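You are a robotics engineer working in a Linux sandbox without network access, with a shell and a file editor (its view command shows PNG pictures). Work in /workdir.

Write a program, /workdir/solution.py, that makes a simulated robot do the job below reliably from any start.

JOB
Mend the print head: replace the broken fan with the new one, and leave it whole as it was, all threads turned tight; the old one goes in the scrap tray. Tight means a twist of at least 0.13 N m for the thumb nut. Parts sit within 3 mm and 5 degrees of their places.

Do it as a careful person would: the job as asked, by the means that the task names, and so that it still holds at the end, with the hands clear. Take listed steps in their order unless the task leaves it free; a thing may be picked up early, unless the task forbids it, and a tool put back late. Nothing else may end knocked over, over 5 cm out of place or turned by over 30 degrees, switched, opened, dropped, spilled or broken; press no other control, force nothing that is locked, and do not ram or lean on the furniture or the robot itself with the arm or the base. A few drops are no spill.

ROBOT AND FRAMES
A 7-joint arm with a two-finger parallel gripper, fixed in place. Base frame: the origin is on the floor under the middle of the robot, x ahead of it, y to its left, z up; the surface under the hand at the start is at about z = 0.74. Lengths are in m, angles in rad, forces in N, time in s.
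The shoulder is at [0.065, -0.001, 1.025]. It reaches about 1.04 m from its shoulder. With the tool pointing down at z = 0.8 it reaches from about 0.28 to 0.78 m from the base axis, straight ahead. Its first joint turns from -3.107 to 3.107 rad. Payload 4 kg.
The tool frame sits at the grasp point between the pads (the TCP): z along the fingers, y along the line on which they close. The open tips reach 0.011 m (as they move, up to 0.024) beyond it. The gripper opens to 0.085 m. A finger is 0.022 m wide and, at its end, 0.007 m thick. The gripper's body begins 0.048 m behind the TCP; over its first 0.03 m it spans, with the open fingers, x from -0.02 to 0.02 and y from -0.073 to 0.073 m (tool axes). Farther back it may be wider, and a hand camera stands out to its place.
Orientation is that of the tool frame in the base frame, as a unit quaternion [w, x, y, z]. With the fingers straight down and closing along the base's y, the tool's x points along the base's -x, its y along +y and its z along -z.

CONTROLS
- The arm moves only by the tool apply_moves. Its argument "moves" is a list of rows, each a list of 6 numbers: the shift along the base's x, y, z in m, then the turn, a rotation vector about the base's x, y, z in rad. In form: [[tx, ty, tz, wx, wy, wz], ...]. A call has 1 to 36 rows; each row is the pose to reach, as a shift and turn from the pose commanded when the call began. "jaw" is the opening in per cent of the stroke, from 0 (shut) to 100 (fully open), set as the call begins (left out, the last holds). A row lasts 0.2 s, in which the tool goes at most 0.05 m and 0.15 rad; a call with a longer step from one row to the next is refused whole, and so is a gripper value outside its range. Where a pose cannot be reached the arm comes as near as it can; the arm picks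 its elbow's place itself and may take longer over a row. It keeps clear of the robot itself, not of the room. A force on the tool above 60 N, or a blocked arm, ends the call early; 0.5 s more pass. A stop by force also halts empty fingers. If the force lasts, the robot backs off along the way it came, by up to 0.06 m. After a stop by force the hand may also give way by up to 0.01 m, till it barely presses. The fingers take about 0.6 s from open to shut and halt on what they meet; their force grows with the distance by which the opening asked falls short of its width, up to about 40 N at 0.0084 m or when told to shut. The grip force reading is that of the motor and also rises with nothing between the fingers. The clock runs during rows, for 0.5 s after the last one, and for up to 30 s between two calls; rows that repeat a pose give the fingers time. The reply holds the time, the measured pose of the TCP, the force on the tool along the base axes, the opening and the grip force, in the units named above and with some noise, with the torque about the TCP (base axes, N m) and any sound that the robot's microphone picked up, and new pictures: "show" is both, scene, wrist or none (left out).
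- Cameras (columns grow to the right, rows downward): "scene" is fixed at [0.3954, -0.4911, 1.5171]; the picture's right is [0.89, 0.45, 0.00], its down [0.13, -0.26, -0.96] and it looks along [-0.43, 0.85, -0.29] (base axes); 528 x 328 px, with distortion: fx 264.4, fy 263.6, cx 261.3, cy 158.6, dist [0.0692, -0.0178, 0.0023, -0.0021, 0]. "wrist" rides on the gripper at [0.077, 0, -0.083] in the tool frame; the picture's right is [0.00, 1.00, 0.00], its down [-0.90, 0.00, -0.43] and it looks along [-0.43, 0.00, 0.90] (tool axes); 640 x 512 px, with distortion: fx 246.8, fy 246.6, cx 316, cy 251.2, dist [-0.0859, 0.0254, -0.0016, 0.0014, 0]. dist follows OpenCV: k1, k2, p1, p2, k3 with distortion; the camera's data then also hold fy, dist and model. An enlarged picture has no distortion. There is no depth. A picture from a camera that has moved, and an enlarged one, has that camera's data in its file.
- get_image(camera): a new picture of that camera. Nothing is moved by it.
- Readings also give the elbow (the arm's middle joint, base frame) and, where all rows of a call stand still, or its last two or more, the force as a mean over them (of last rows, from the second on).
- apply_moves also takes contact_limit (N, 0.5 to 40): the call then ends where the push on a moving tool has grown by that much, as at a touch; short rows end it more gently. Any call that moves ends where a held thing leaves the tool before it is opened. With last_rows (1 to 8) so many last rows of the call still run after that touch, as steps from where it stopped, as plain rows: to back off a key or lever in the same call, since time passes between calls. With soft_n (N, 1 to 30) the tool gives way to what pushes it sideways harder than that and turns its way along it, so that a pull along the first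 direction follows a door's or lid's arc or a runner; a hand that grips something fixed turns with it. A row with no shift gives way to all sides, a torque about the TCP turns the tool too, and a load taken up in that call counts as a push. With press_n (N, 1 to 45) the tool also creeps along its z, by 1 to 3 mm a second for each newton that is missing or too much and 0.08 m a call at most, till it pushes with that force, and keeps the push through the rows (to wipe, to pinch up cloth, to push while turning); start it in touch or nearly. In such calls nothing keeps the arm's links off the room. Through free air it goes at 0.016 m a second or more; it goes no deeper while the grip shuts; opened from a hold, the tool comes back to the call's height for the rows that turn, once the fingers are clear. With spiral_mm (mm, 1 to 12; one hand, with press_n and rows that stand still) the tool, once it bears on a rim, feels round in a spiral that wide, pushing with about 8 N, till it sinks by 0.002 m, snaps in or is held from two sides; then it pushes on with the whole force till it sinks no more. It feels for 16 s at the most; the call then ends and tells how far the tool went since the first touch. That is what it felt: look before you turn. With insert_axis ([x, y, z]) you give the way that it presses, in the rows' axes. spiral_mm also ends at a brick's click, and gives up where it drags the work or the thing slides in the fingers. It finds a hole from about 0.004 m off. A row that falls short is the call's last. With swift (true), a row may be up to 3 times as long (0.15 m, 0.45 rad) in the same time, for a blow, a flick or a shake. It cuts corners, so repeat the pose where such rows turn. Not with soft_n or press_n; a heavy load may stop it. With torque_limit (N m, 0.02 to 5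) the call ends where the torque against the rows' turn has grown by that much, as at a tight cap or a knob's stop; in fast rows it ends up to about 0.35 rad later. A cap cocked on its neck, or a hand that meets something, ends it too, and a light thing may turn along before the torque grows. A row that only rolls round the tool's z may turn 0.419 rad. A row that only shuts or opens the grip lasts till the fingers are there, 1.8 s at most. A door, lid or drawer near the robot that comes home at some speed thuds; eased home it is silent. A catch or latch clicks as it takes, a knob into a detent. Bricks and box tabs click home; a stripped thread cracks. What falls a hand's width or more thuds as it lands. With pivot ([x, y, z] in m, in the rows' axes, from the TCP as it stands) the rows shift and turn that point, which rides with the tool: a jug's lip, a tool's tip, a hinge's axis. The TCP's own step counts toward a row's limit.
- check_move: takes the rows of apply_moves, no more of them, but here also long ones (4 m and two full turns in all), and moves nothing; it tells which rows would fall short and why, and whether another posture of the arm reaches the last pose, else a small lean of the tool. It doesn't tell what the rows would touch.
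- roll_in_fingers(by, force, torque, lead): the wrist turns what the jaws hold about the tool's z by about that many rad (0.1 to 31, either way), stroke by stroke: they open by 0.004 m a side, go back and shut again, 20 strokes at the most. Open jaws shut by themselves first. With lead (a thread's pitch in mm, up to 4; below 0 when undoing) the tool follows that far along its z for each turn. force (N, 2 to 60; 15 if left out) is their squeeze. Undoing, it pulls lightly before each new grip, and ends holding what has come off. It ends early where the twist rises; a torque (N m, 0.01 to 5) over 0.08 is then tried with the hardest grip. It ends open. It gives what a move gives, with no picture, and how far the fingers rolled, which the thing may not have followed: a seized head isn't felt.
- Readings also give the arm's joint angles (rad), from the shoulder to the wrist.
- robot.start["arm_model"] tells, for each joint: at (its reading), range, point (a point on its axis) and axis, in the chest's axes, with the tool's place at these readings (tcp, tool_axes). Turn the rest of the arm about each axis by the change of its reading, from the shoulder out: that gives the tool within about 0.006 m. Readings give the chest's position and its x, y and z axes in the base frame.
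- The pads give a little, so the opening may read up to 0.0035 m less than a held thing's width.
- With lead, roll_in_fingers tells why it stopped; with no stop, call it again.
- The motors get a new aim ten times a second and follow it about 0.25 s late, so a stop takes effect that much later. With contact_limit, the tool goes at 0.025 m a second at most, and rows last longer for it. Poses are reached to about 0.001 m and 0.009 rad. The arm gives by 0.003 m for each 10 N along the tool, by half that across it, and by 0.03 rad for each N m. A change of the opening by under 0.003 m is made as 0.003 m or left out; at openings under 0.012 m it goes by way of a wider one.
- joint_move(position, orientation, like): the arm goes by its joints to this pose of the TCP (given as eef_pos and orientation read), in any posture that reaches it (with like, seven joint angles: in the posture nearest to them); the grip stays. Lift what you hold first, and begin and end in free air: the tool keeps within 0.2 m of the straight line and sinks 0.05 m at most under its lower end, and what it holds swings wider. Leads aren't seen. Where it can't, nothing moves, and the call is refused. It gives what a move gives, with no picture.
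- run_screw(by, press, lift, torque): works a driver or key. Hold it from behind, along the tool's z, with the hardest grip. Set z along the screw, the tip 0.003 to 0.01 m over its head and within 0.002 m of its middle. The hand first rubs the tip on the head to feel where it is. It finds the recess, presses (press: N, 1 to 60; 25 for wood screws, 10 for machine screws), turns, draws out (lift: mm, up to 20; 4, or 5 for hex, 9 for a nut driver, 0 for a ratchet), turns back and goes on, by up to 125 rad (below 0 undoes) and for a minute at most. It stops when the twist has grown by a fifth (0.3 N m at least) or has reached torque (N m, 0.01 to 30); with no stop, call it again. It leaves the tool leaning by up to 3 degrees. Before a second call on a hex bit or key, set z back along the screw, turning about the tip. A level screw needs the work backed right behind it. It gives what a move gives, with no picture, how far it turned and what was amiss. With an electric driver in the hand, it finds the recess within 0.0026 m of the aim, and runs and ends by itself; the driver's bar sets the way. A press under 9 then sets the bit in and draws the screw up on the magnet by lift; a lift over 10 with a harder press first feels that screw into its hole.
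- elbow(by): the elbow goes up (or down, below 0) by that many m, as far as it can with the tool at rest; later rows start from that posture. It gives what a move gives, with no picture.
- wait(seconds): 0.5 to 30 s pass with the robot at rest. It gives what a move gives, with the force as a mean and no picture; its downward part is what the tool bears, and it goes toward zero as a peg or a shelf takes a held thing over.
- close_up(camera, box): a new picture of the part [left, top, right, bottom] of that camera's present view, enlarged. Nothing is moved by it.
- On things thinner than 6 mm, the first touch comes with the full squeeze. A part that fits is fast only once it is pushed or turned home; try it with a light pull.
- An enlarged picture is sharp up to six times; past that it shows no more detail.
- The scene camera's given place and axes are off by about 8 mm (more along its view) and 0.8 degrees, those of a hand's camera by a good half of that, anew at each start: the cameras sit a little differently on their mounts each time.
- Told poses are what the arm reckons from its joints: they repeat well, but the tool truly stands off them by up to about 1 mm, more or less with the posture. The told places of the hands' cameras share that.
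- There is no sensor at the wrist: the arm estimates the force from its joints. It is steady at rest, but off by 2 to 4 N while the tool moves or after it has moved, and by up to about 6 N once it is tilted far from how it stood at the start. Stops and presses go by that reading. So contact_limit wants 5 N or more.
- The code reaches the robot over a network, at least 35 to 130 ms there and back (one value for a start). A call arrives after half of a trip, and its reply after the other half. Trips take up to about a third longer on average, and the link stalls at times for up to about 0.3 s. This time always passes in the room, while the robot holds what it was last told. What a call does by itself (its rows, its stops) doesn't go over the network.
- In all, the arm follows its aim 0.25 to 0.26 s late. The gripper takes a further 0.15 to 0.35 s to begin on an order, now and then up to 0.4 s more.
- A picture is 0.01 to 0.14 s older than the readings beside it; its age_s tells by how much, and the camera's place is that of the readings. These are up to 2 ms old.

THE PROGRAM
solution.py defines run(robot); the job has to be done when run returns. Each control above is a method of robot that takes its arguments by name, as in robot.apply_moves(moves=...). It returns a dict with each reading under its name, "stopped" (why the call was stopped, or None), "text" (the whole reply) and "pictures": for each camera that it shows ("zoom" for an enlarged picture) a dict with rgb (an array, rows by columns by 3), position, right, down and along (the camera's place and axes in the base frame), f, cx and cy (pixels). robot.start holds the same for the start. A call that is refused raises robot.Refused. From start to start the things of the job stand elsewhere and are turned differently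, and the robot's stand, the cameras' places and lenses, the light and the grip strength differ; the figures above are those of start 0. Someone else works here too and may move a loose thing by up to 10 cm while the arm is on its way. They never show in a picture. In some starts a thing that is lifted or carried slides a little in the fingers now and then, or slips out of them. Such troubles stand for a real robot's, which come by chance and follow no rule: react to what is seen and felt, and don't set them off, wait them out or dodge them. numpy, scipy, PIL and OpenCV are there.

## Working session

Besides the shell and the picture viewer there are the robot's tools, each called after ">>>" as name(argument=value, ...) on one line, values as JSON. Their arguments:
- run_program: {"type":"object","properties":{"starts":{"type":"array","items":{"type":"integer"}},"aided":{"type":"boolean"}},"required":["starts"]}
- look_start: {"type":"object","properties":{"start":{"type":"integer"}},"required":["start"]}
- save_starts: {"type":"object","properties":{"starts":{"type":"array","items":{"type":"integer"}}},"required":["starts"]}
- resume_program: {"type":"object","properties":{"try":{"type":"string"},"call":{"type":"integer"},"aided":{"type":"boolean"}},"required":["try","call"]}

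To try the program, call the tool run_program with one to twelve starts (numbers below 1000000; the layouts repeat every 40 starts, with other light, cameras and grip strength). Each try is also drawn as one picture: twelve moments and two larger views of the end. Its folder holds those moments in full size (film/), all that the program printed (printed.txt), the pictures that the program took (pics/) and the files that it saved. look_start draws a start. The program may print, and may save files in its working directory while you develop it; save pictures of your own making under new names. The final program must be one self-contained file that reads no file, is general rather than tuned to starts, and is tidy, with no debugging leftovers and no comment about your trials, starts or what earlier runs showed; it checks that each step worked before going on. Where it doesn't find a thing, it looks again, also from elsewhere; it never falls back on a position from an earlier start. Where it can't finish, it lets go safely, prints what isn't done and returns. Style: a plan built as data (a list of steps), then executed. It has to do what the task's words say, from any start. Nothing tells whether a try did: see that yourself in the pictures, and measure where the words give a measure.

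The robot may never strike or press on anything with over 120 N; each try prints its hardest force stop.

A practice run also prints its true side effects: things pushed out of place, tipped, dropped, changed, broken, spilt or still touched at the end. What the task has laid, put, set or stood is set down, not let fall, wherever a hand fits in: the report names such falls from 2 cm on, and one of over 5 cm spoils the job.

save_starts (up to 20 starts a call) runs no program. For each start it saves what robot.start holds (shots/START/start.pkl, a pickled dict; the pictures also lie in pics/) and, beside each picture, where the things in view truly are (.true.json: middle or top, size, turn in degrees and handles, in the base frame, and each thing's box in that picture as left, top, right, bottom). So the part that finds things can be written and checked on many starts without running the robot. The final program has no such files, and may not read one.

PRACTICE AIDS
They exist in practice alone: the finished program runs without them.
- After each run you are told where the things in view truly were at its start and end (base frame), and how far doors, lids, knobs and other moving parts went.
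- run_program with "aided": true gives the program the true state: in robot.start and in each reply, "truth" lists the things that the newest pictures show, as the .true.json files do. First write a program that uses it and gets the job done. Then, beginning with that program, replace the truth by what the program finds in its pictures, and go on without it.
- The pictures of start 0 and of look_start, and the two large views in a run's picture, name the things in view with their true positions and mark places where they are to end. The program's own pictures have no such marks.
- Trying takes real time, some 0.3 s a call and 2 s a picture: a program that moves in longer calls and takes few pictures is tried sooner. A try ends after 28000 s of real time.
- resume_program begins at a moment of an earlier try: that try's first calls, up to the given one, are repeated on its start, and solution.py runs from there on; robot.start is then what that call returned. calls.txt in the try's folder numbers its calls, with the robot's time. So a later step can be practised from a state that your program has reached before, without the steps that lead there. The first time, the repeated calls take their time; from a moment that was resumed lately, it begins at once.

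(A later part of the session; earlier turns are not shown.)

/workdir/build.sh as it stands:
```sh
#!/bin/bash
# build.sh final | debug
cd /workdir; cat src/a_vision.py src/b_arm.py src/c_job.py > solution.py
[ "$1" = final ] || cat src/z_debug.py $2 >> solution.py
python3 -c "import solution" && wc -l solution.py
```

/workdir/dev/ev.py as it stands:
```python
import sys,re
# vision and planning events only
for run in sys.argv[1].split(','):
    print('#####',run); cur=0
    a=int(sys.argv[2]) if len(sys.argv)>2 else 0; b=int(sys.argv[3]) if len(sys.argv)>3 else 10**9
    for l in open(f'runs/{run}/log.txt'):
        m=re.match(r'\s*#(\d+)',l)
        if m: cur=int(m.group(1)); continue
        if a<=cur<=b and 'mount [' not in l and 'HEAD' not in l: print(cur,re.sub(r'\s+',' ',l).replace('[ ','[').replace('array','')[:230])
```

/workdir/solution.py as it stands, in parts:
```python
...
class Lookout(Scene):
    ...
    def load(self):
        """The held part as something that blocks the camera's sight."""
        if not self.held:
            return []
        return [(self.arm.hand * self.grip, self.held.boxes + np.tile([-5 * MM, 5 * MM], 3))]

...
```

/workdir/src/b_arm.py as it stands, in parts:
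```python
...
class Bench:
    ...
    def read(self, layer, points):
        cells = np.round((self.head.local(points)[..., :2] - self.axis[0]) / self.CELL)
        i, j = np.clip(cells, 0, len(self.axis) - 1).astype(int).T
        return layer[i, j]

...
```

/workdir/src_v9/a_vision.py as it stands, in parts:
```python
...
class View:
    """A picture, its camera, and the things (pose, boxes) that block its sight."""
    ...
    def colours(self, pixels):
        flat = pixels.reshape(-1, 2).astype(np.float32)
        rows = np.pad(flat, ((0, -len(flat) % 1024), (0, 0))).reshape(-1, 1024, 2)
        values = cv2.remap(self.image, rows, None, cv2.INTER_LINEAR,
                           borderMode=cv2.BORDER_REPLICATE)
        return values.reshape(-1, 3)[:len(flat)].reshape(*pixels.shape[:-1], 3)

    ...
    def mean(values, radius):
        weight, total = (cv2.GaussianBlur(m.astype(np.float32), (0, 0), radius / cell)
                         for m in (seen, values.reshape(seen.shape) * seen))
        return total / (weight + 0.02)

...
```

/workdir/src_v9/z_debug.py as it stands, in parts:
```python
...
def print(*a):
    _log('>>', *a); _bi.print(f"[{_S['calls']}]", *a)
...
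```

>>> run_program(starts=[237,238,239,240,241,242,243,244,245,246,247,248])

```text
start 237: the program ran to its end; ended at 1050 s after 571 calls; force stops 0; side effects: none; picture: runs/057_start237/film.png
truly, at the start (base frame, m): new fan middle [0.299, 0.625, 0.747], turned 55.0 degrees; fan guard middle [0.551, 0.424, 0.807], turned -45.0 degrees; thumb nut middle [0.523, 0.424, 0.809], turned -45.0 degrees; thumb nut middle [0.58, 0.424, 0.809], turned -45.0 degrees; broken fan middle [0.551, 0.424, 0.791], turned -45.0 degrees; scrap tray top [0.213, 0.721, 0.744], turned -11.0 degrees
truly, at the end (base frame, m): new fan middle [0.551, 0.424, 0.791], turned 135.0 degrees; fan guard middle [0.551, 0.424, 0.807], turned -45.0 degrees; thumb nut middle [0.523, 0.424, 0.809], turned 61.0 degrees; thumb nut middle [0.58, 0.424, 0.809], turned -17.0 degrees; broken fan middle [0.213, 0.72, 0.751], turned -11.0 degrees; scrap tray top [0.213, 0.721, 0.744], turned -11.0 degrees; print head leaflet middle [0.686, 0.709, 0.873], turned -37.0 degrees
[571] The print head is mended.

start 238: the program ran to its end; ended at 955 s after 494 calls; force stops 0; side effects: none; picture: runs/057_start238/film.png
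truly, at the start (base frame, m): new fan middle [0.465, 0.563, 0.747], turned 151.0 degrees; fan guard middle [0.587, 0.389, 0.807], turned -45.0 degrees; thumb nut middle [0.558, 0.389, 0.809], turned -45.0 degrees; thumb nut middle [0.615, 0.389, 0.809], turned -45.0 degrees; broken fan middle [0.587, 0.389, 0.791], turned -45.0 degrees; scrap tray top [0.309, 0.676, 0.744], turned -35.0 degrees
truly, at the end (base frame, m): new fan middle [0.587, 0.389, 0.791], turned 135.0 degrees; fan guard middle [0.587, 0.389, 0.807], turned -45.0 degrees; thumb nut middle [0.558, 0.389, 0.809], turned -139.0 degrees; thumb nut middle [0.615, 0.389, 0.809], turned -152.0 degrees; broken fan middle [0.308, 0.676, 0.751], turned -62.0 degrees; scrap tray top [0.309, 0.676, 0.744], turned -35.0 degrees; print head leaflet middle [0.704, 0.677, 0.873], turned -54.0 degrees
[494] The print head is mended.

start 239: the program ran to its end; ended at 1093 s after 638 calls; force stops 0; side effects: none; picture: runs/057_start239/film.png
truly, at the start (base frame, m): new fan middle [0.304, 0.533, 0.747], turned 175.0 degrees; fan guard middle [0.445, 0.389, 0.807], turned -45.0 degrees; thumb nut middle [0.417, 0.389, 0.809], turned -45.0 degrees; thumb nut middle [0.474, 0.389, 0.809], turned -45.0 degrees; broken fan middle [0.445, 0.389, 0.791], turned -45.0 degrees; scrap tray top [0.142, 0.65, 0.744], turned -2.0 degrees; scrap tray middle [0.142, 0.65, 0.754], turned -2.0 degrees; print head leaflet middle [0.554, 0.643, 0.873], turned -52.0 degrees
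truly, at the end (base frame, m): new fan middle [0.445, 0.389, 0.791], turned 135.0 degrees; fan guard middle [0.445, 0.388, 0.807], turned -45.0 degrees; thumb nut middle [0.417, 0.389, 0.809], turned -129.0 degrees; thumb nut middle [0.474, 0.389, 0.809], turned -118.0 degrees; broken fan middle [0.142, 0.652, 0.751], turned -149.0 degrees; scrap tray top [0.142, 0.65, 0.744], turned -2.0 degrees; print head leaflet middle [0.554, 0.643, 0.873], turned -52.0 degrees
[638] The print head is mended.

start 240: the program ran to its end; ended at 974 s after 537 calls; force stops 0; side effects: none; picture: runs/057_start240/film.png
truly, at the start (base frame, m): new fan middle [0.258, 0.414, 0.747], turned -24.0 degrees; fan guard middle [0.41, 0.354, 0.807], turned -45.0 degrees; thumb nut middle [0.382, 0.354, 0.809], turned -45.0 degrees; thumb nut middle [0.438, 0.354, 0.809], turned -45.0 degrees; broken fan middle [0.41, 0.354, 0.791], turned -45.0 degrees; scrap tray top [0.195, 0.61, 0.744], turned -85.0 degrees; scrap tray middle [0.195, 0.61, 0.754], turned -85.0 degrees
truly, at the end (base frame, m): new fan middle [0.41, 0.353, 0.791], turned -45.0 degrees; fan guard middle [0.409, 0.354, 0.807], turned -45.0 degrees; thumb nut middle [0.382, 0.354, 0.809], turned -30.0 degrees; thumb nut middle [0.438, 0.354, 0.809], turned -130.0 degrees; broken fan middle [0.196, 0.611, 0.751], turned -45.0 degrees; scrap tray top [0.195, 0.61, 0.744], turned -85.0 degrees; print head leaflet middle [0.527, 0.615, 0.873], turned -33.0 degrees; scrap tray middle [0.195, 0.61, 0.754], turned -85.0 degrees
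[537] The print head is mended.

start 241: the program ran to its end; ended at 1028 s after 580 calls; force stops 0; side effects: none; picture: runs/057_start241/film.png
truly, at the start (base frame, m): new fan middle [0.287, 0.683, 0.747], turned 49.0 degrees; fan guard middle [0.587, 0.389, 0.807], turned -45.0 degrees; thumb nut middle [0.558, 0.389, 0.809], turned -45.0 degrees; broken fan middle [0.587, 0.389, 0.791], turned -45.0 degrees; scrap tray top [0.397, 0.603, 0.744], turned 46.0 degrees
truly, at the end (base frame, m): new fan middle [0.587, 0.389, 0.791], turned 45.0 degrees; fan guard middle [0.587, 0.389, 0.807], turned -46.0 degrees; thumb nut middle [0.558, 0.389, 0.809], turned -140.0 degrees; thumb nut middle [0.615, 0.389, 0.809], turned 175.0 degrees; broken fan middle [0.397, 0.603, 0.751], turned -97.0 degrees; scrap tray top [0.397, 0.603, 0.744], turned 46.0 degrees; scrap tray middle [0.397, 0.603, 0.754], turned 46.0 degrees; print head leaflet middle [0.592, 0.75, 0.873], turned -32.0 degrees
[580] The print head is mended.

start 242: the program ran to its end; ended at 944 s after 519 calls; force stops 0; side effects: none; picture: runs/057_start242/film.png
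truly, at the start (base frame, m): new fan middle [0.068, 0.623, 0.747], turned 37.0 degrees; fan guard middle [0.445, 0.389, 0.807], turned -45.0 degrees; thumb nut middle [0.417, 0.389, 0.809], turned -45.0 degrees; thumb nut middle [0.474, 0.389, 0.809], turned -45.0 degrees; broken fan middle [0.445, 0.389, 0.791], turned -45.0 degrees; scrap tray top [0.27, 0.571, 0.744], turned 58.0 degrees; scrap tray middle [0.27, 0.571, 0.754], turned 58.0 degrees
truly, at the end (base frame, m): new fan middle [0.446, 0.389, 0.791], turned 45.0 degrees; fan guard middle [0.446, 0.389, 0.807], turned -46.0 degrees; thumb nut middle [0.417, 0.389, 0.809], turned -129.0 degrees; thumb nut middle [0.474, 0.389, 0.809], turned -54.0 degrees; broken fan middle [0.27, 0.572, 0.751], turned 24.0 degrees; scrap tray top [0.27, 0.571, 0.744], turned 58.0 degrees; scrap tray middle [0.27, 0.571, 0.754], turned 58.0 degrees; print head leaflet middle [0.46, 0.758, 0.873], turned -41.0 degrees
[519] The print head is mended.

start 243: the program ran to its end; ended at 1030 s after 581 calls; force stops 0; side effects: none; picture: runs/057_start243/film.png
truly, at the start (base frame, m): new fan middle [0.348, 0.444, 0.747], turned 158.0 degrees; fan guard middle [0.622, 0.283, 0.807], turned -45.0 degrees; thumb nut middle [0.594, 0.283, 0.809], turned -45.0 degrees; thumb nut middle [0.65, 0.283, 0.809], turned -45.0 degrees; broken fan middle [0.622, 0.283, 0.791], turned -45.0 degrees; scrap tray top [0.449, 0.544, 0.744], turned 9.0 degrees; scrap tray middle [0.449, 0.544, 0.754], turned 9.0 degrees
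truly, at the end (base frame, m): new fan middle [0.623, 0.283, 0.791], turned -135.0 degrees; fan guard middle [0.623, 0.283, 0.807], turned -45.0 degrees; thumb nut middle [0.594, 0.283, 0.809], turned -46.0 degrees; thumb nut middle [0.65, 0.283, 0.809], turned 166.0 degrees; broken fan middle [0.45, 0.545, 0.751], turned -28.0 degrees; scrap tray top [0.449, 0.544, 0.744], turned 9.0 degrees; scrap tray middle [0.449, 0.544, 0.754], turned 9.0 degrees; print head leaflet middle [0.675, 0.638, 0.873], turned -51.0 degrees
[581] The print head is mended.

start 244: the program ran to its end; ended at 1090 s after 653 calls; force stops 0; side effects: none; picture: runs/057_start244/film.png
truly, at the start (base frame, m): new fan middle [0.302, 0.487, 0.747], turned 58.0 degrees; fan guard middle [0.41, 0.354, 0.807], turned -45.0 degrees; thumb nut middle [0.382, 0.354, 0.809], turned -45.0 degrees; thumb nut middle [0.438, 0.354, 0.809], turned -45.0 degrees; broken fan middle [0.41, 0.354, 0.791], turned -45.0 degrees; scrap tray top [0.143, 0.692, 0.744], turned 134.0 degrees
truly, at the end (base frame, m): new fan middle [0.411, 0.354, 0.791], turned 45.0 degrees; fan guard middle [0.41, 0.354, 0.807], turned -46.0 degrees; thumb nut middle [0.382, 0.354, 0.809], turned 152.0 degrees; thumb nut middle [0.438, 0.354, 0.809], turned -140.0 degrees; broken fan middle [0.142, 0.69, 0.751], turned 7.0 degrees; scrap tray top [0.143, 0.692, 0.744], turned 134.0 degrees; print head leaflet middle [0.414, 0.705, 0.873], turned -41.0 degrees
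[653] The print head is mended.

start 245: the program ran to its end; ended at 1160 s after 733 calls; force stops 0; side effects: none; picture: runs/057_start245/film.png
truly, at the start (base frame, m): new fan middle [0.277, 0.551, 0.747], turned -41.0 degrees; fan guard middle [0.551, 0.283, 0.807], turned -45.0 degrees; thumb nut middle [0.523, 0.283, 0.809], turned -45.0 degrees; thumb nut middle [0.58, 0.283, 0.809], turned -45.0 degrees; broken fan middle [0.551, 0.283, 0.791], turned -45.0 degrees; scrap tray top [0.443, 0.456, 0.744], turned 61.0 degrees; scrap tray middle [0.443, 0.456, 0.754], turned 61.0 degrees
truly, at the end (base frame, m): new fan middle [0.552, 0.283, 0.791], turned -46.0 degrees; fan guard middle [0.551, 0.283, 0.807], turned -45.0 degrees; thumb nut middle [0.523, 0.283, 0.809], turned 127.0 degrees; thumb nut middle [0.58, 0.283, 0.809], turned 94.0 degrees; broken fan middle [0.444, 0.457, 0.751], turned 23.0 degrees; scrap tray top [0.443, 0.456, 0.744], turned 61.0 degrees; scrap tray middle [0.443, 0.456, 0.754], turned 61.0 degrees
[733] The print head is mended.

start 246: the program ran to its end; ended at 1065 s after 605 calls; force stops 0; side effects: none; picture: runs/057_start246/film.png
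truly, at the start (base frame, m): new fan middle [0.251, 0.734, 0.747], turned -145.0 degrees; fan guard middle [0.481, 0.354, 0.807], turned -45.0 degrees; thumb nut middle [0.453, 0.354, 0.809], turned -45.0 degrees; thumb nut middle [0.509, 0.354, 0.809], turned -45.0 degrees; broken fan middle [0.481, 0.354, 0.791], turned -45.0 degrees; scrap tray top [0.195, 0.6, 0.744], turned 158.0 degrees
truly, at the end (base frame, m): new fan middle [0.481, 0.353, 0.791], turned -135.0 degrees; fan guard middle [0.482, 0.354, 0.807], turned -45.0 degrees; thumb nut middle [0.453, 0.354, 0.809], turned -24.0 degrees; thumb nut middle [0.509, 0.354, 0.809], turned -148.0 degrees; broken fan middle [0.194, 0.599, 0.751], turned 7.0 degrees; scrap tray top [0.195, 0.6, 0.744], turned 158.0 degrees; print head leaflet middle [0.581, 0.639, 0.873], turned -57.0 degrees; scrap tray middle [0.195, 0.6, 0.754], turned 158.0 degrees
[605] The print head is mended.

start 247: the program ran to its end; ended at 1039 s after 623 calls; force stops 0; side effects: none; picture: runs/057_start247/film.png
truly, at the start (base frame, m): new fan middle [0.271, 0.608, 0.747], turned -66.0 degrees; fan guard middle [0.622, 0.354, 0.807], turned -45.0 degrees; thumb nut middle [0.594, 0.354, 0.809], turned -45.0 degrees; thumb nut middle [0.651, 0.354, 0.809], turned -45.0 degrees; broken fan middle [0.622, 0.354, 0.791], turned -45.0 degrees; scrap tray top [0.531, 0.544, 0.744], turned 65.0 degrees
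truly, at the end (base frame, m): new fan middle [0.623, 0.354, 0.791], turned -45.0 degrees; fan guard middle [0.622, 0.353, 0.807], turned -45.0 degrees; thumb nut middle [0.594, 0.354, 0.809], turned 68.0 degrees; thumb nut middle [0.651, 0.354, 0.809], turned 176.0 degrees; broken fan middle [0.531, 0.544, 0.751], turned -80.0 degrees; scrap tray top [0.531, 0.544, 0.744], turned 65.0 degrees; scrap tray middle [0.531, 0.544, 0.754], turned 65.0 degrees
[623] The print head is mended.

start 248: the program ran to its end; ended at 962 s after 566 calls; force stops 0; side effects: none; picture: runs/057_start248/film.png
truly, at the start (base frame, m): new fan middle [0.25, 0.394, 0.747], turned 25.0 degrees; fan guard middle [0.445, 0.318, 0.807], turned -45.0 degrees; thumb nut middle [0.417, 0.318, 0.809], turned -45.0 degrees; thumb nut middle [0.474, 0.318, 0.809], turned -45.0 degrees; broken fan middle [0.445, 0.318, 0.791], turned -45.0 degrees; scrap tray top [0.185, 0.535, 0.744], turned 149.0 degrees
truly, at the end (base frame, m): new fan middle [0.446, 0.319, 0.791], turned -45.0 degrees; fan guard middle [0.446, 0.318, 0.807], turned -45.0 degrees; thumb nut middle [0.417, 0.318, 0.809], turned -25.0 degrees; thumb nut middle [0.474, 0.318, 0.809], turned -128.0 degrees; broken fan middle [0.185, 0.533, 0.751], turned -63.0 degrees; scrap tray top [0.185, 0.535, 0.744], turned 149.0 degrees; scrap tray middle [0.185, 0.535, 0.754], turned 149.0 degrees; print head leaflet middle [0.518, 0.625, 0.873], turned -41.0 degrees
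[566] The print head is mended.
```

```bash
cd /workdir && cat dev/tight.py | head -30; python3 - <<'E'
import re,glob,numpy as np
for d in sorted(glob.glob('runs/05[67]_*')):
    L=open(d+'/log.txt').read().split('\n== ')
    out=[]
    for s in L:
        if s.startswith('tighten'):
            rows=[l for l in s.split('\n') if ' n=1 ' in l and 'Tz=' in l]
            tz=np.array([float(re.search(r'Tz=(\S+)',l).group(1)) for l in rows])
            free=[float(re.search(r'Tz=(\S+)',l).group(1)) for l in s.split('\n') if 'Tz=' in l and float(re.search(r' w=(\S+)',l).group(1))>25]
            last=tz[-12:]
            out.append(f"strokes {len(rows)//13:2d} last mean {last.mean():.2f} max {last.max():.2f} free {np.mean(free):.2f}")
    print(d[5:], ' | '.join(out))
E
```

```text
import sys,re,glob
for run in sorted(glob.glob(f'runs/{sys.argv[1]}*')):
    t=open(run+'/log.txt').read()
    for m in re.finditer(r'== tighten the (\w+).*?(?===|\Z)',t,re.S):
        body=m.group(0); out=[]; cur=None
        for l in body.split('\n'):
            w=re.search(r' w=([\d.]+)',l)
            if not w: continue
            w=float(w.group(1))
            if w<23:
                if cur is None: cur=[]; out.append(cur)
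                cur.append(w)
            else: cur=None
        lo=min([min(c) for c in out]) if out else 0
        z=re.findall(r'NUT share=\S+ \[.*? ([\d.]+) *\]',body)
        print(run[5:],m.group(1),z,lo,' '.join(''.join(str(round((w-lo)/0.38)) for w in c) for c in out))
056_start225 strokes  3 last mean 0.15 max 0.33 free -0.05 | strokes  4 last mean 0.14 max 0.33 free -0.09
056_start226 strokes  3 last mean 0.25 max 0.75 free -0.02 | strokes  5 last mean 0.21 max 0.54 free 0.08
056_start227 strokes  1 last mean 0.14 max 0.32 free -0.12 | strokes  1 last mean 0.18 max 0.33 free -0.10
056_start228 strokes  3 last mean 0.16 max 0.40 free -0.07 | strokes  3 last mean 0.14 max 0.33 free -0.07
056_start229 strokes  4 last mean 0.30 max 0.56 free 0.07 | strokes  3 last mean 0.27 max 0.46 free 0.10
056_start230 strokes  2 last mean 0.16 max 0.40 free -0.10 | strokes  3 last mean 0.21 max 0.42 free -0.01
056_start231 strokes  6 last mean 0.25 max 0.55 free 0.04 | strokes  7 last mean 0.25 max 0.38 free 0.04
056_start232 strokes  3 last mean 0.19 max 0.37 free 0.02 | strokes  6 last mean 0.20 max 0.39 free -0.02
056_start233 strokes  1 last mean 0.11 max 0.26 free -0.11 | strokes  1 last mean 0.11 max 0.35 free -0.10
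056_start234 strokes  2 last mean 0.24 max 0.46 free -0.02 | strokes  3 last mean 0.24 max 0.42 free -0.00
056_start235 strokes  1 last mean 0.09 max 0.33 free -0.17 | strokes  5 last mean 0.18 max 0.42 free -0.13
056_start236 strokes  4 last mean 0.23 max 0.35 free -0.01 | strokes  2 last mean 0.18 max 0.44 free -0.06
057_start237 strokes  5 last mean 0.17 max 0.43 free -0.06 | strokes  4 last mean 0.21 max 0.42 free 0.01
057_start238 strokes  2 last mean 0.30 max 0.50 free 0.06 | strokes  1 last mean 0.30 max 0.48 free 0.07
057_start239 strokes  6 last mean 0.37 max 0.60 free 0.02 | strokes  6 last mean 0.33 max 0.67 free 0.04
057_start240 strokes  5 last mean 0.24 max 0.46 free 0.10 | strokes  2 last mean 0.19 max 0.37 free 0.07
057_start241 strokes  4 last mean 0.29 max 0.64 free 0.00 | strokes  5 last mean 0.19 max 0.54 free 0.08
057_start242 strokes  2 last mean 0.19 max 0.44 free -0.01 | strokes  4 last mean 0.20 max 0.45 free 0.01
057_start243 strokes  1 last mean 0.29 max 0.51 free -0.07 | strokes  8 last mean 0.23 max 0.47 free 0.04
057_start244 strokes  6 last mean 0.23 max 0.40 free -0.01 | strokes  8 last mean 0.25 max 0.46 free 0.02
057_start245 strokes  9 last mean 0.34 max 0.58 free -0.05 | strokes 12 last mean 0.23 max 0.45 free -0.03
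057_start246 strokes  2 last mean 0.28 max 0.44 free 0.06 | strokes  8 last mean 0.28 max 0.52 free 0.08
057_start247 strokes  3 last mean 0.24 max 0.37 free 0.01 | strokes  9 last mean 0.32 max 0.46 free 0.04
057_start248 strokes  4 last mean 0.18 max 0.36 free 0.05 | strokes  5 last mean 0.19 max 0.42 free 0.01
```

```bash
cd /workdir && python3 dev/tight.py 057_start245; python3 dev/tight.py 057_start247;  python3 dev/ev.py 057_start245 330 560 | cut -c1-150 | grep -v "putting\|grasp" | uniq | head -50
```

```text
057_start245 front ['63.3'] 18.8 00000000000000 22211111111100 22111000111111 11011111112223 22332111222332 33211223321112 11223321123321 22111233211223 22332112332112
057_start245 rear ['63.'] 18.8 22222222222222 33333333333333 22222222211111 11111111111111 22222222222222 33333333333322 33333333333321 22210000111111 11123333321111 11123322011122 11233211122321 22201233202332
057_start247 front ['63.8'] 19.2 22222222222222 22222222211100 11001221001221
057_start247 rear ['63.7'] 18.7 33333333333333 22222111111111 21111111111233 22332112332111 22100011111122 11223332111222 11233211122233 33321112233201 11123320223211
##### 057_start245
331  fit v040 NUT share=0.97 [-20.1 -20. 63.9] yaw=0.1 tilt=0.5 
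331 == screw on the rear thumb nut (t=684, call 331) 
333  fit v041 NUT share=1.00 [-99.8 120.5 0.2] yaw=-91.3 tilt=0.1 
333  fit v041 NUT share=1.00 [-99.8 120.5 0.2] yaw=-91.8 tilt=0.1 
341  fit v042 NUT share=0.97 [20.4 20.1 84.7] yaw=-110.2 tilt=0.1 in hand [0.3 0.6 -25.7] tilt=0.2 (was [0.2 0.4 -26. ]) 
341  fit v042 NUT share=0.84 [20.4 22.6 87.4] yaw=-109.9 tilt=1.5 in hand [-2.2 0.3 -23. ] tilt=1.7 (was [0.2 0.4 -26. ]) 
350  fit v043 NUT share=0.89 [19.9 20. 66.6] yaw=0.0 tilt=0.7 
396  fit v044 NUT share=0.73 [19.8 20. 63.6] yaw=0.1 tilt=0.7 
396 == tighten the front thumb nut (t=818, call 396) 
398  fit v045 NUT share=0.89 [-20.1 -20. 63.3] yaw=0.2 tilt=0.4 
537 == tighten the rear thumb nut (t=964, call 537) 
539  fit v046 NUT share=0.69 [19.8 20. 63. ] yaw=0.1 tilt=0.7 
```

```bash
cd /workdir && python3 - <<'E'
p='src/a_vision.py'; s=open(p).read()
old="rows = np.pad(flat, ((0, -len(flat) % 1024), (0, 0))).reshape(-1, 1024, 2)"
new="rows = np.pad(flat, ((0, 1024 - len(flat) % 1024), (0, 0))).reshape(-1, 1024, 2)"
assert s.count(old)==1
open(p,'w').write(s.replace(old,new))
E
./build.sh final && python3 - <<'E'
import pickle,glob,numpy as np,solution as S
d=pickle.load(open(sorted(glob.glob('runs/057_start237/v0*.pkl'))[0],'rb'))
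v=S.View(d['picture'],np.zeros(6),[])
for n in (0,5,1024,2048): print(v.colours(np.full((n,2),100.)).shape)
E
grep -n -i "debug\|pickle\|truth\|open(" solution.py; awk 'length>100' solution.py | wc -l; cp solution.py /tmp/solution_final_v1.py; md5sum solution.py
```

```text
1749 solution.py
(0, 3)
(5, 3)
(1024, 3)
(2048, 3)
0
773901608d76677cb3f19ac1e91b0fcf  solution.py
```

>>> run_program(starts=[1009,1050,1091,1132,1173,1214,1255,1296,1337,1378,1419,1460])

```text
start 1009: the program ran to its end; ended at 1063 s after 596 calls; force stops 0; side effects: none; picture: runs/058_start1009/film.png
truly, at the start (base frame, m): new fan middle [0.469, 0.316, 0.747], turned 90.0 degrees; fan guard middle [0.54, -0.09, 0.807], turned -90.0 degrees; thumb nut middle [0.52, -0.07, 0.809], turned -90.0 degrees; thumb nut middle [0.56, -0.11, 0.809], turned -90.0 degrees; broken fan middle [0.54, -0.09, 0.791], turned -90.0 degrees; scrap tray top [0.617, 0.156, 0.744], turned -165.0 degrees; scrap tray middle [0.617, 0.156, 0.754], turned -165.0 degrees
truly, at the end (base frame, m): new fan middle [0.54, -0.09, 0.791], turned 90.0 degrees; fan guard middle [0.54, -0.09, 0.807], turned -91.0 degrees; thumb nut middle [0.52, -0.07, 0.809], turned -122.0 degrees; thumb nut middle [0.56, -0.11, 0.809], turned -69.0 degrees; broken fan middle [0.618, 0.155, 0.751], turned -21.0 degrees; scrap tray top [0.617, 0.156, 0.744], turned -165.0 degrees; scrap tray middle [0.617, 0.156, 0.754], turned -165.0 degrees; print head leaflet middle [0.826, 0.137, 0.873], turned -85.0 degrees
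screw on the rear thumb nut: the rear nut has shifted in the fingers
The print head is mended.

start 1050: the program ran to its end; ended at 1106 s after 626 calls; force stops 0; side effects: none; picture: runs/058_start1050/film.png
truly, at the start (base frame, m): new fan middle [0.553, 0.467, 0.747], turned -75.0 degrees; fan guard middle [0.622, 0.354, 0.807], turned -45.0 degrees; thumb nut middle [0.594, 0.354, 0.809], turned -45.0 degrees; thumb nut middle [0.65, 0.354, 0.809], turned -45.0 degrees; broken fan middle [0.622, 0.354, 0.791], turned -45.0 degrees; scrap tray top [0.364, 0.632, 0.744], turned -149.0 degrees
truly, at the end (base frame, m): new fan middle [0.622, 0.354, 0.791], turned -135.0 degrees; fan guard middle [0.622, 0.354, 0.807], turned -45.0 degrees; thumb nut middle [0.594, 0.354, 0.809], turned -98.0 degrees; thumb nut middle [0.65, 0.354, 0.809], turned -145.0 degrees; broken fan middle [0.365, 0.633, 0.751], turned -113.0 degrees; scrap tray top [0.364, 0.632, 0.744], turned -149.0 degrees; print head leaflet middle [0.629, 0.664, 0.873], turned -50.0 degrees; scrap tray middle [0.364, 0.632, 0.754], turned -149.0 degrees
screw on the front thumb nut: the front nut has shifted in the fingers
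The print head is mended.

start 1091: the program ran to its end; ended at 1019 s after 560 calls; force stops 0; side effects: none; picture: runs/058_start1091/film.png
truly, at the start (base frame, m): new fan middle [0.191, 0.677, 0.747], turned -148.0 degrees; fan guard middle [0.516, 0.318, 0.807], turned -45.0 degrees; thumb nut middle [0.488, 0.318, 0.809], turned -45.0 degrees; thumb nut middle [0.544, 0.318, 0.809], turned -45.0 degrees; broken fan middle [0.516, 0.318, 0.791], turned -45.0 degrees; scrap tray top [0.298, 0.542, 0.744], turned 58.0 degrees; scrap tray middle [0.298, 0.542, 0.754], turned 58.0 degrees
truly, at the end (base frame, m): new fan middle [0.517, 0.318, 0.791], turned -135.0 degrees; fan guard middle [0.516, 0.318, 0.807], turned -46.0 degrees; thumb nut middle [0.488, 0.318, 0.809], turned -101.0 degrees; thumb nut middle [0.544, 0.318, 0.809], turned -129.0 degrees; broken fan middle [0.298, 0.542, 0.751], turned 24.0 degrees; scrap tray top [0.298, 0.542, 0.744], turned 58.0 degrees; scrap tray middle [0.298, 0.542, 0.754], turned 58.0 degrees; print head leaflet middle [0.535, 0.695, 0.873], turned -45.0 degrees
The print head is mended.

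start 1132: the program ran to its end; ended at 1283 s after 779 calls; force stops 0; side effects: none; picture: runs/058_start1132/film.png
truly, at the start (base frame, m): new fan middle [0.408, 0.388, 0.747], turned -36.0 degrees; fan guard middle [0.622, 0.283, 0.807], turned -45.0 degrees; thumb nut middle [0.594, 0.283, 0.809], turned -45.0 degrees; thumb nut middle [0.65, 0.283, 0.809], turned -45.0 degrees; broken fan middle [0.622, 0.283, 0.791], turned -45.0 degrees; scrap tray top [0.474, 0.507, 0.744], turned -106.0 degrees; scrap tray middle [0.474, 0.507, 0.754], turned -106.0 degrees
truly, at the end (base frame, m): new fan middle [0.623, 0.282, 0.791], turned -45.0 degrees; fan guard middle [0.622, 0.283, 0.807], turned -45.0 degrees; thumb nut middle [0.594, 0.283, 0.809], turned 122.0 degrees; thumb nut middle [0.65, 0.283, 0.809], turned -105.0 degrees; broken fan middle [0.476, 0.507, 0.751], turned 41.0 degrees; scrap tray top [0.474, 0.507, 0.744], turned -106.0 degrees; scrap tray middle [0.474, 0.507, 0.754], turned -106.0 degrees; print head leaflet middle [0.741, 0.61, 0.873], turned -46.0 degrees
put the fan guard back: the guard did not come up in the fingers
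The print head is mended.

start 1173: the program ran to its end; ended at 976 s after 545 calls; force stops 0; side effects: none; picture: runs/058_start1173/film.png
truly, at the start (base frame, m): new fan middle [0.079, 0.58, 0.747], turned 83.0 degrees; fan guard middle [0.445, 0.318, 0.807], turned -45.0 degrees; thumb nut middle [0.417, 0.318, 0.809], turned -45.0 degrees; thumb nut middle [0.474, 0.318, 0.809], turned -45.0 degrees; broken fan middle [0.445, 0.318, 0.791], turned -45.0 degrees; scrap tray top [0.158, 0.486, 0.744], turned -38.0 degrees; scrap tray middle [0.158, 0.486, 0.754], turned -38.0 degrees; print head leaflet middle [0.499, 0.659, 0.873], turned -37.0 degrees
truly, at the end (base frame, m): new fan middle [0.445, 0.319, 0.791], turned 135.0 degrees; fan guard middle [0.446, 0.318, 0.807], turned -45.0 degrees; thumb nut middle [0.417, 0.318, 0.809], turned -66.0 degrees; thumb nut middle [0.474, 0.318, 0.809], turned -59.0 degrees; broken fan middle [0.158, 0.486, 0.751], turned -62.0 degrees; scrap tray top [0.158, 0.486, 0.744], turned -38.0 degrees; scrap tray middle [0.158, 0.486, 0.754], turned -38.0 degrees; print head leaflet middle [0.499, 0.659, 0.873], turned -37.0 degrees
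The print head is mended.

start 1214: the program ran to its end; ended at 995 s after 527 calls; force stops 0; side effects: none; picture: runs/058_start1214/film.png
truly, at the start (base frame, m): new fan middle [0.302, 0.433, 0.747], turned 100.0 degrees; fan guard middle [0.551, 0.283, 0.807], turned -45.0 degrees; thumb nut middle [0.523, 0.283, 0.809], turned -45.0 degrees; thumb nut middle [0.58, 0.283, 0.809], turned -45.0 degrees; broken fan middle [0.551, 0.283, 0.791], turned -45.0 degrees; scrap tray top [0.41, 0.536, 0.744], turned 13.0 degrees
truly, at the end (base frame, m): new fan middle [0.551, 0.284, 0.791], turned 135.0 degrees; fan guard middle [0.552, 0.283, 0.807], turned -45.0 degrees; thumb nut middle [0.523, 0.283, 0.809], turned -42.0 degrees; thumb nut middle [0.58, 0.283, 0.809], turned 58.0 degrees; broken fan middle [0.408, 0.535, 0.751], turned 41.0 degrees; scrap tray top [0.41, 0.536, 0.744], turned 13.0 degrees; scrap tray middle [0.41, 0.536, 0.754], turned 13.0 degrees; print head leaflet middle [0.605, 0.644, 0.873], turned -48.0 degrees
The print head is mended.

start 1255: the program ran to its end; ended at 1269 s after 730 calls; force stops 0; side effects: none; picture: runs/058_start1255/film.png
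truly, at the start (base frame, m): new fan middle [0.184, 0.709, 0.747], turned -2.0 degrees; fan guard middle [0.516, 0.389, 0.807], turned -45.0 degrees; thumb nut middle [0.488, 0.389, 0.809], turned -45.0 degrees; thumb nut middle [0.544, 0.389, 0.809], turned -45.0 degrees; broken fan middle [0.516, 0.389, 0.791], turned -45.0 degrees; scrap tray top [0.324, 0.613, 0.744], turned 115.0 degrees
truly, at the end (base frame, m): new fan middle [0.517, 0.389, 0.791], turned -45.0 degrees; fan guard middle [0.516, 0.39, 0.807], turned -135.0 degrees; thumb nut middle [0.488, 0.389, 0.809], turned 11.0 degrees; thumb nut middle [0.544, 0.389, 0.809], turned -129.0 degrees; broken fan middle [0.324, 0.613, 0.751], turned -97.0 degrees; scrap tray top [0.324, 0.613, 0.744], turned 115.0 degrees; scrap tray middle [0.324, 0.613, 0.754], turned 115.0 degrees; print head leaflet middle [0.646, 0.697, 0.873], turned -39.0 degrees
take off the fan guard: something is in the way of the guard
take off the fan guard: something is in the way of the guard
take off the fan guard: something is in the way of the guard
take off the fan guard: something is in the way of the guard
take off the fan guard: something is in the way of the guard
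put the fan guard back: the guard is not where it was seen
put the fan guard back: the guard is not where it was seen
The print head is mended.

start 1296: the program ran to its end; ended at 914 s after 505 calls; force stops 0; side effects: none; picture: runs/058_start1296/film.png
truly, at the start (base frame, m): new fan middle [0.161, 0.563, 0.747], turned 87.0 degrees; fan guard middle [0.552, 0.283, 0.807], turned -45.0 degrees; thumb nut middle [0.523, 0.283, 0.809], turned -45.0 degrees; thumb nut middle [0.58, 0.283, 0.809], turned -45.0 degrees; broken fan middle [0.552, 0.283, 0.791], turned -45.0 degrees; scrap tray top [0.361, 0.441, 0.744], turned -124.0 degrees; scrap tray middle [0.361, 0.441, 0.754], turned -124.0 degrees
truly, at the end (base frame, m): new fan middle [0.552, 0.283, 0.791], turned 45.0 degrees; fan guard middle [0.552, 0.283, 0.807], turned -45.0 degrees; thumb nut middle [0.523, 0.283, 0.809], turned -136.0 degrees; thumb nut middle [0.58, 0.283, 0.809], turned -22.0 degrees; broken fan middle [0.362, 0.44, 0.751], turned 24.0 degrees; scrap tray top [0.361, 0.441, 0.744], turned -124.0 degrees; scrap tray middle [0.361, 0.441, 0.754], turned -124.0 degrees; print head leaflet middle [0.632, 0.535, 0.873], turned -30.0 degrees
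The print head is mended.

start 1337: the program ran to its end; ended at 960 s after 525 calls; force stops 0; side effects: none; picture: runs/058_start1337/film.png
truly, at the start (base frame, m): new fan middle [0.225, 0.541, 0.747], turned -123.0 degrees; fan guard middle [0.551, 0.283, 0.807], turned -45.0 degrees; thumb nut middle [0.523, 0.283, 0.809], turned -45.0 degrees; thumb nut middle [0.58, 0.283, 0.809], turned -45.0 degrees; broken fan middle [0.551, 0.283, 0.791], turned -45.0 degrees; scrap tray top [0.343, 0.395, 0.744], turned -113.0 degrees; scrap tray middle [0.343, 0.395, 0.754], turned -113.0 degrees; print head leaflet middle [0.52, 0.666, 0.873], turned -37.0 degrees
truly, at the end (base frame, m): new fan middle [0.552, 0.284, 0.791], turned -135.0 degrees; fan guard middle [0.551, 0.282, 0.807], turned -45.0 degrees; thumb nut middle [0.523, 0.283, 0.809], turned -66.0 degrees; thumb nut middle [0.58, 0.283, 0.809], turned 86.0 degrees; broken fan middle [0.343, 0.396, 0.751], turned -79.0 degrees; scrap tray top [0.344, 0.395, 0.744], turned -113.0 degrees; scrap tray middle [0.344, 0.395, 0.754], turned -113.0 degrees; print head leaflet middle [0.52, 0.666, 0.873], turned -37.0 degrees
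The print head is mended.

start 1378: the program ran to its end; ended at 1067 s after 626 calls; force stops 0; side effects: none; picture: runs/058_start1378/film.png
truly, at the start (base frame, m): new fan middle [0.315, 0.674, 0.747], turned -140.0 degrees; fan guard middle [0.551, 0.283, 0.807], turned -45.0 degrees; thumb nut middle [0.523, 0.283, 0.809], turned -45.0 degrees; thumb nut middle [0.58, 0.283, 0.809], turned -45.0 degrees; broken fan middle [0.551, 0.283, 0.791], turned -45.0 degrees; scrap tray top [0.34, 0.507, 0.744], turned 85.0 degrees; scrap tray middle [0.34, 0.507, 0.754], turned 85.0 degrees
truly, at the end (base frame, m): new fan middle [0.551, 0.284, 0.791], turned -135.0 degrees; fan guard middle [0.551, 0.283, 0.807], turned -45.0 degrees; thumb nut middle [0.523, 0.283, 0.809], turned 86.0 degrees; thumb nut middle [0.58, 0.283, 0.809], turned 144.0 degrees; broken fan middle [0.34, 0.507, 0.751], turned -62.0 degrees; scrap tray top [0.34, 0.507, 0.744], turned 85.0 degrees; scrap tray middle [0.34, 0.507, 0.754], turned 85.0 degrees
screw on the front thumb nut: the arm fell short
The print head is mended.

start 1419: the program ran to its end; ended at 1004 s after 581 calls; force stops 0; side effects: none; picture: runs/058_start1419/film.png
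truly, at the start (base frame, m): new fan middle [0.282, 0.665, 0.747], turned -39.0 degrees; fan guard middle [0.516, 0.389, 0.807], turned -45.0 degrees; thumb nut middle [0.488, 0.389, 0.809], turned -45.0 degrees; thumb nut middle [0.544, 0.389, 0.809], turned -45.0 degrees; broken fan middle [0.516, 0.389, 0.791], turned -45.0 degrees; scrap tray top [0.357, 0.562, 0.744], turned -133.0 degrees
truly, at the end (base frame, m): new fan middle [0.517, 0.389, 0.791], turned 45.0 degrees; fan guard middle [0.517, 0.389, 0.807], turned -45.0 degrees; thumb nut middle [0.488, 0.389, 0.809], turned 6.0 degrees; thumb nut middle [0.544, 0.389, 0.809], turned -147.0 degrees; broken fan middle [0.357, 0.562, 0.751], turned -97.0 degrees; scrap tray top [0.357, 0.562, 0.744], turned -133.0 degrees; scrap tray middle [0.357, 0.562, 0.754], turned -133.0 degrees
The print head is mended.

start 1460: the program ran to its end; ended at 1011 s after 542 calls; force stops 0; side effects: none; picture: runs/058_start1460/film.png
truly, at the start (base frame, m): new fan middle [0.297, 0.678, 0.747], turned -43.0 degrees; fan guard middle [0.622, 0.354, 0.807], turned -45.0 degrees; thumb nut middle [0.594, 0.354, 0.809], turned -45.0 degrees; thumb nut middle [0.651, 0.354, 0.809], turned -45.0 degrees; broken fan middle [0.622, 0.354, 0.791], turned -45.0 degrees; scrap tray top [0.432, 0.545, 0.744], turned -108.0 degrees; scrap tray middle [0.432, 0.545, 0.754], turned -108.0 degrees
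truly, at the end (base frame, m): new fan middle [0.622, 0.353, 0.791], turned 45.0 degrees; fan guard middle [0.622, 0.353, 0.807], turned -45.0 degrees; thumb nut middle [0.594, 0.354, 0.809], turned -106.0 degrees; thumb nut middle [0.651, 0.354, 0.809], turned -67.0 degrees; broken fan middle [0.434, 0.543, 0.751], turned -80.0 degrees; scrap tray top [0.432, 0.545, 0.744], turned -108.0 degrees; scrap tray middle [0.432, 0.545, 0.754], turned -108.0 degrees
screw on the rear thumb nut: the rear nut does not catch the thread
The print head is mended.
```

```bash
cd /workdir && ./build.sh debug; grep -h "fan guard" -A3 shots/9/*wrist*.true.json 2>/dev/null | head -8; ls shots/9 2>/dev/null
```

```text
1848 solution.py
pics
start.pkl
```

>>> run_program(starts=[1255,1132,1378])

```text
start 1255: the program ran to its end; ended at 990 s after 517 calls; force stops 0; side effects: none; picture: runs/059_start1255/film.png
truly, at the start (base frame, m): new fan middle [0.184, 0.709, 0.747], turned -2.0 degrees; fan guard middle [0.516, 0.389, 0.807], turned -45.0 degrees; thumb nut middle [0.488, 0.389, 0.809], turned -45.0 degrees; thumb nut middle [0.544, 0.389, 0.809], turned -45.0 degrees; broken fan middle [0.516, 0.389, 0.791], turned -45.0 degrees; scrap tray top [0.324, 0.613, 0.744], turned 115.0 degrees
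truly, at the end (base frame, m): new fan middle [0.516, 0.39, 0.791], turned -45.0 degrees; fan guard middle [0.517, 0.389, 0.807], turned -45.0 degrees; thumb nut middle [0.488, 0.389, 0.809], turned -129.0 degrees; thumb nut middle [0.544, 0.389, 0.809], turned -139.0 degrees; broken fan middle [0.324, 0.613, 0.751], turned -96.0 degrees; scrap tray top [0.324, 0.613, 0.744], turned 115.0 degrees; scrap tray middle [0.324, 0.613, 0.754], turned 115.0 degrees; print head leaflet middle [0.646, 0.697, 0.873], turned -39.0 degrees
[517] The print head is mended.

start 1132: the program ran to its end; ended at 1108 s after 639 calls; force stops 0; side effects: none; picture: runs/059_start1132/film.png
truly, at the start (base frame, m): new fan middle [0.408, 0.388, 0.747], turned -36.0 degrees; fan guard middle [0.622, 0.283, 0.807], turned -45.0 degrees; thumb nut middle [0.594, 0.283, 0.809], turned -45.0 degrees; thumb nut middle [0.65, 0.283, 0.809], turned -45.0 degrees; broken fan middle [0.622, 0.283, 0.791], turned -45.0 degrees; scrap tray top [0.474, 0.507, 0.744], turned -106.0 degrees; scrap tray middle [0.474, 0.507, 0.754], turned -106.0 degrees
truly, at the end (base frame, m): new fan middle [0.622, 0.283, 0.791], turned -46.0 degrees; fan guard middle [0.621, 0.283, 0.807], turned -44.0 degrees; thumb nut middle [0.594, 0.283, 0.809], turned -81.0 degrees; thumb nut middle [0.65, 0.283, 0.809], turned 148.0 degrees; broken fan middle [0.477, 0.508, 0.751], turned 41.0 degrees; scrap tray top [0.474, 0.507, 0.744], turned -106.0 degrees; scrap tray middle [0.474, 0.507, 0.754], turned -106.0 degrees; print head leaflet middle [0.741, 0.61, 0.873], turned -46.0 degrees
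[639] The print head is mended.

start 1378: the program ran to its end; ended at 1014 s after 563 calls; force stops 0; side effects: none; picture: runs/059_start1378/film.png
truly, at the start (base frame, m): new fan middle [0.315, 0.674, 0.747], turned -140.0 degrees; fan guard middle [0.551, 0.283, 0.807], turned -45.0 degrees; thumb nut middle [0.523, 0.283, 0.809], turned -45.0 degrees; thumb nut middle [0.58, 0.283, 0.809], turned -45.0 degrees; broken fan middle [0.551, 0.283, 0.791], turned -45.0 degrees; scrap tray top [0.34, 0.507, 0.744], turned 85.0 degrees; scrap tray middle [0.34, 0.507, 0.754], turned 85.0 degrees
truly, at the end (base frame, m): new fan middle [0.551, 0.283, 0.791], turned 135.0 degrees; fan guard middle [0.551, 0.283, 0.807], turned -46.0 degrees; thumb nut middle [0.523, 0.283, 0.809], turned -19.0 degrees; thumb nut middle [0.58, 0.283, 0.809], turned 100.0 degrees; broken fan middle [0.34, 0.508, 0.751], turned -62.0 degrees; scrap tray top [0.34, 0.507, 0.744], turned 85.0 degrees; scrap tray middle [0.34, 0.507, 0.754], turned 85.0 degrees
[170] take off the rear thumb nut: stopped in row 12: the held thing left the tool; the commanded pose is now the measured one
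[563] The print head is mended.
```

```bash
cd /workdir && ls runs/058_start1255 runs/058_start1255/pics | tr '\n' ' ' | sed 's/[0-9]*_[a-z]*.json //g' | cut -c1-1500; echo; sed -n 200,250p runs/058_start1255/calls.txt | cut -c1-220
```

```text
runs/058_start1255: calls.txt film film.png pics printed.txt solution.py  runs/058_start1255/pics: 000_scene.png 000_wrist.png 004_wrist.png 005_zoom.png 008_wrist.png 010_zoom.png 013_zoom.png 015_zoom.png 017_zoom.png 020_zoom.png 023_zoom.png 025_wrist.png 026_zoom.png 027_zoom.png 030_wrist.png 032_zoom.png 125_wrist.png 126_zoom.png 133_zoom.png 135_zoom.png 214_wrist.png 215_zoom.png 223_zoom.png 225_zoom.png 233_wrist.png 234_zoom.png 241_zoom.png 243_wrist.png 244_zoom.png 246_wrist.png 247_zoom.png 249_zoom.png 253_zoom.png 255_zoom.png 266_wrist.png 267_zoom.png 273_wrist.png 274_zoom.png 279_wrist.png 280_zoom.png 286_wrist.png 287_zoom.png 293_wrist.png 294_zoom.png 299_wrist.png 300_zoom.png 307_zoom.png 309_wrist.png 310_zoom.png 312_wrist.png 313_zoom.png 315_zoom.png 318_zoom.png 320_zoom.png 329_wrist.png 330_zoom.png 336_zoom.png 338_wrist.png 339_zoom.png 341_zoom.png 353_zoom.png 354_zoom.png 361_zoom.png 362_zoom.png 364_zoom.png 373_zoom.png 378_zoom.png 380_zoom.png 382_wrist.png 383_zoom.png 385_zoom.png 387_wrist.png 388_zoom.png 390_zoom.png 393_wrist.png 394_zoom.png 396_zoom.png 398_wrist.png 399_zoom.png 401_zoom.png 404_wrist.png 405_zoom.png 407_zoom.png 409_wrist.png 410_zoom.png 412_zoom.png 414_wrist.png 415_zoom.png 417_zoom.png 419_wrist.png 420_zoom.png 423_zoom.png 425_wrist.png 426_zoom.png 428_zoom.png 431_wrist.png 432_zoom.png 434_wrist.png 435_zoom.png 437_zoom.png 440_zoom.png 442_zoom.png 452_zoom.png 457_zoom.png 459_zoom.png 461_

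200 447.7 s apply_moves
201 447.9 s get_image
202 448.3 s close_up
203 451.3 s apply_moves
204 451.4 s get_image
205 451.8 s close_up
206 458.6 s apply_moves
207 458.7 s close_up
208 461.8 s apply_moves
209 464.6 s apply_moves
210 464.8 s close_up
211 468.9 s apply_moves
212 469.0 s close_up
213 471.2 s apply_moves
214 472.2 s apply_moves
215 473.3 s apply_moves
216 474.3 s apply_moves
217 475.9 s apply_moves
218 477.4 s apply_moves
219 479.0 s apply_moves
220 480.3 s apply_moves
221 481.7 s apply_moves
222 485.9 s apply_moves
223 486.0 s get_image
224 486.2 s close_up
225 487.6 s apply_moves
226 489.1 s apply_moves
227 491.1 s apply_moves
228 493.5 s apply_moves
229 493.8 s get_image
230 493.9 s close_up
231 497.3 s apply_moves
232 498.7 s apply_moves
233 500.5 s apply_moves
234 503.6 s apply_moves
235 503.8 s get_image
236 504.0 s close_up
237 505.5 s apply_moves
238 506.9 s apply_moves
239 508.8 s apply_moves
240 513.1 s apply_moves
241 513.2 s get_image
242 513.4 s close_up
243 515.0 s apply_moves
244 516.4 s apply_moves
245 518.5 s apply_moves
246 521.5 s apply_moves
247 524.3 s apply_moves
248 524.5 s get_image
249 524.7 s close_up
250 526.2 s apply_moves
```

```bash
cd /workdir && python3 - <<'E'
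import cv2,glob,numpy as np
d='runs/058_start1255/pics/'
n=['249_zoom','255_zoom','266_wrist','267_zoom','273_wrist','274_zoom','280_zoom','294_zoom','300_zoom','307_zoom','309_wrist','310_zoom']
ims=[]
for x in n:
    i=cv2.resize(cv2.imread(d+x+'.png'),(400,320)); cv2.putText(i,x,(5,20),0,0.7,(0,255,255),2); ims.append(i)
cv2.imwrite('pics/a.png',np.vstack([np.hstack(ims[k:k+4]) for k in range(0,12,4)]))
E
```

```text
(no output)
```

View /workdir/pics/a.png

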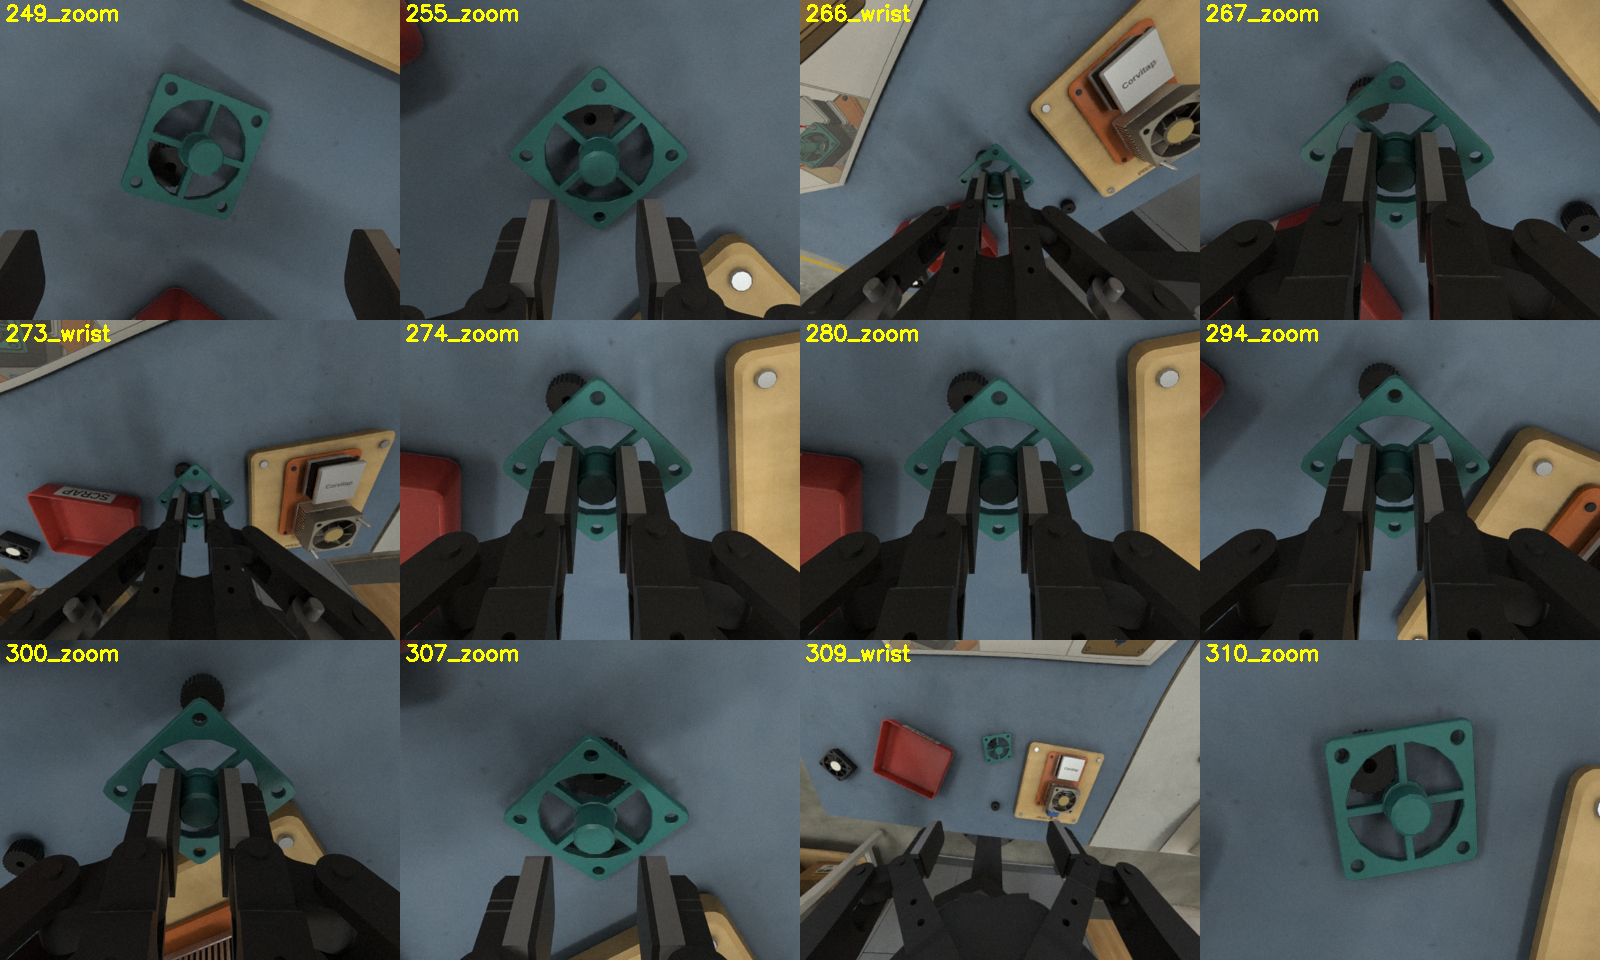

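```bash
cd /workdir && python3 - <<'E'
import cv2,glob,numpy as np
d='runs/058_start1255/pics/'
n=['030_wrist','125_wrist','126_zoom','133_zoom','135_zoom','214_wrist','215_zoom','223_zoom','225_zoom','233_wrist','234_zoom','241_zoom']
ims=[]
for x in n:
    i=cv2.resize(cv2.imread(d+x+'.png'),(400,320)); cv2.putText(i,x,(5,20),0,0.7,(0,255,255),2); ims.append(i)
cv2.imwrite('pics/a.png',np.vstack([np.hstack(ims[k:k+4]) for k in range(0,12,4)]))
E
```

```text
(no output)
```

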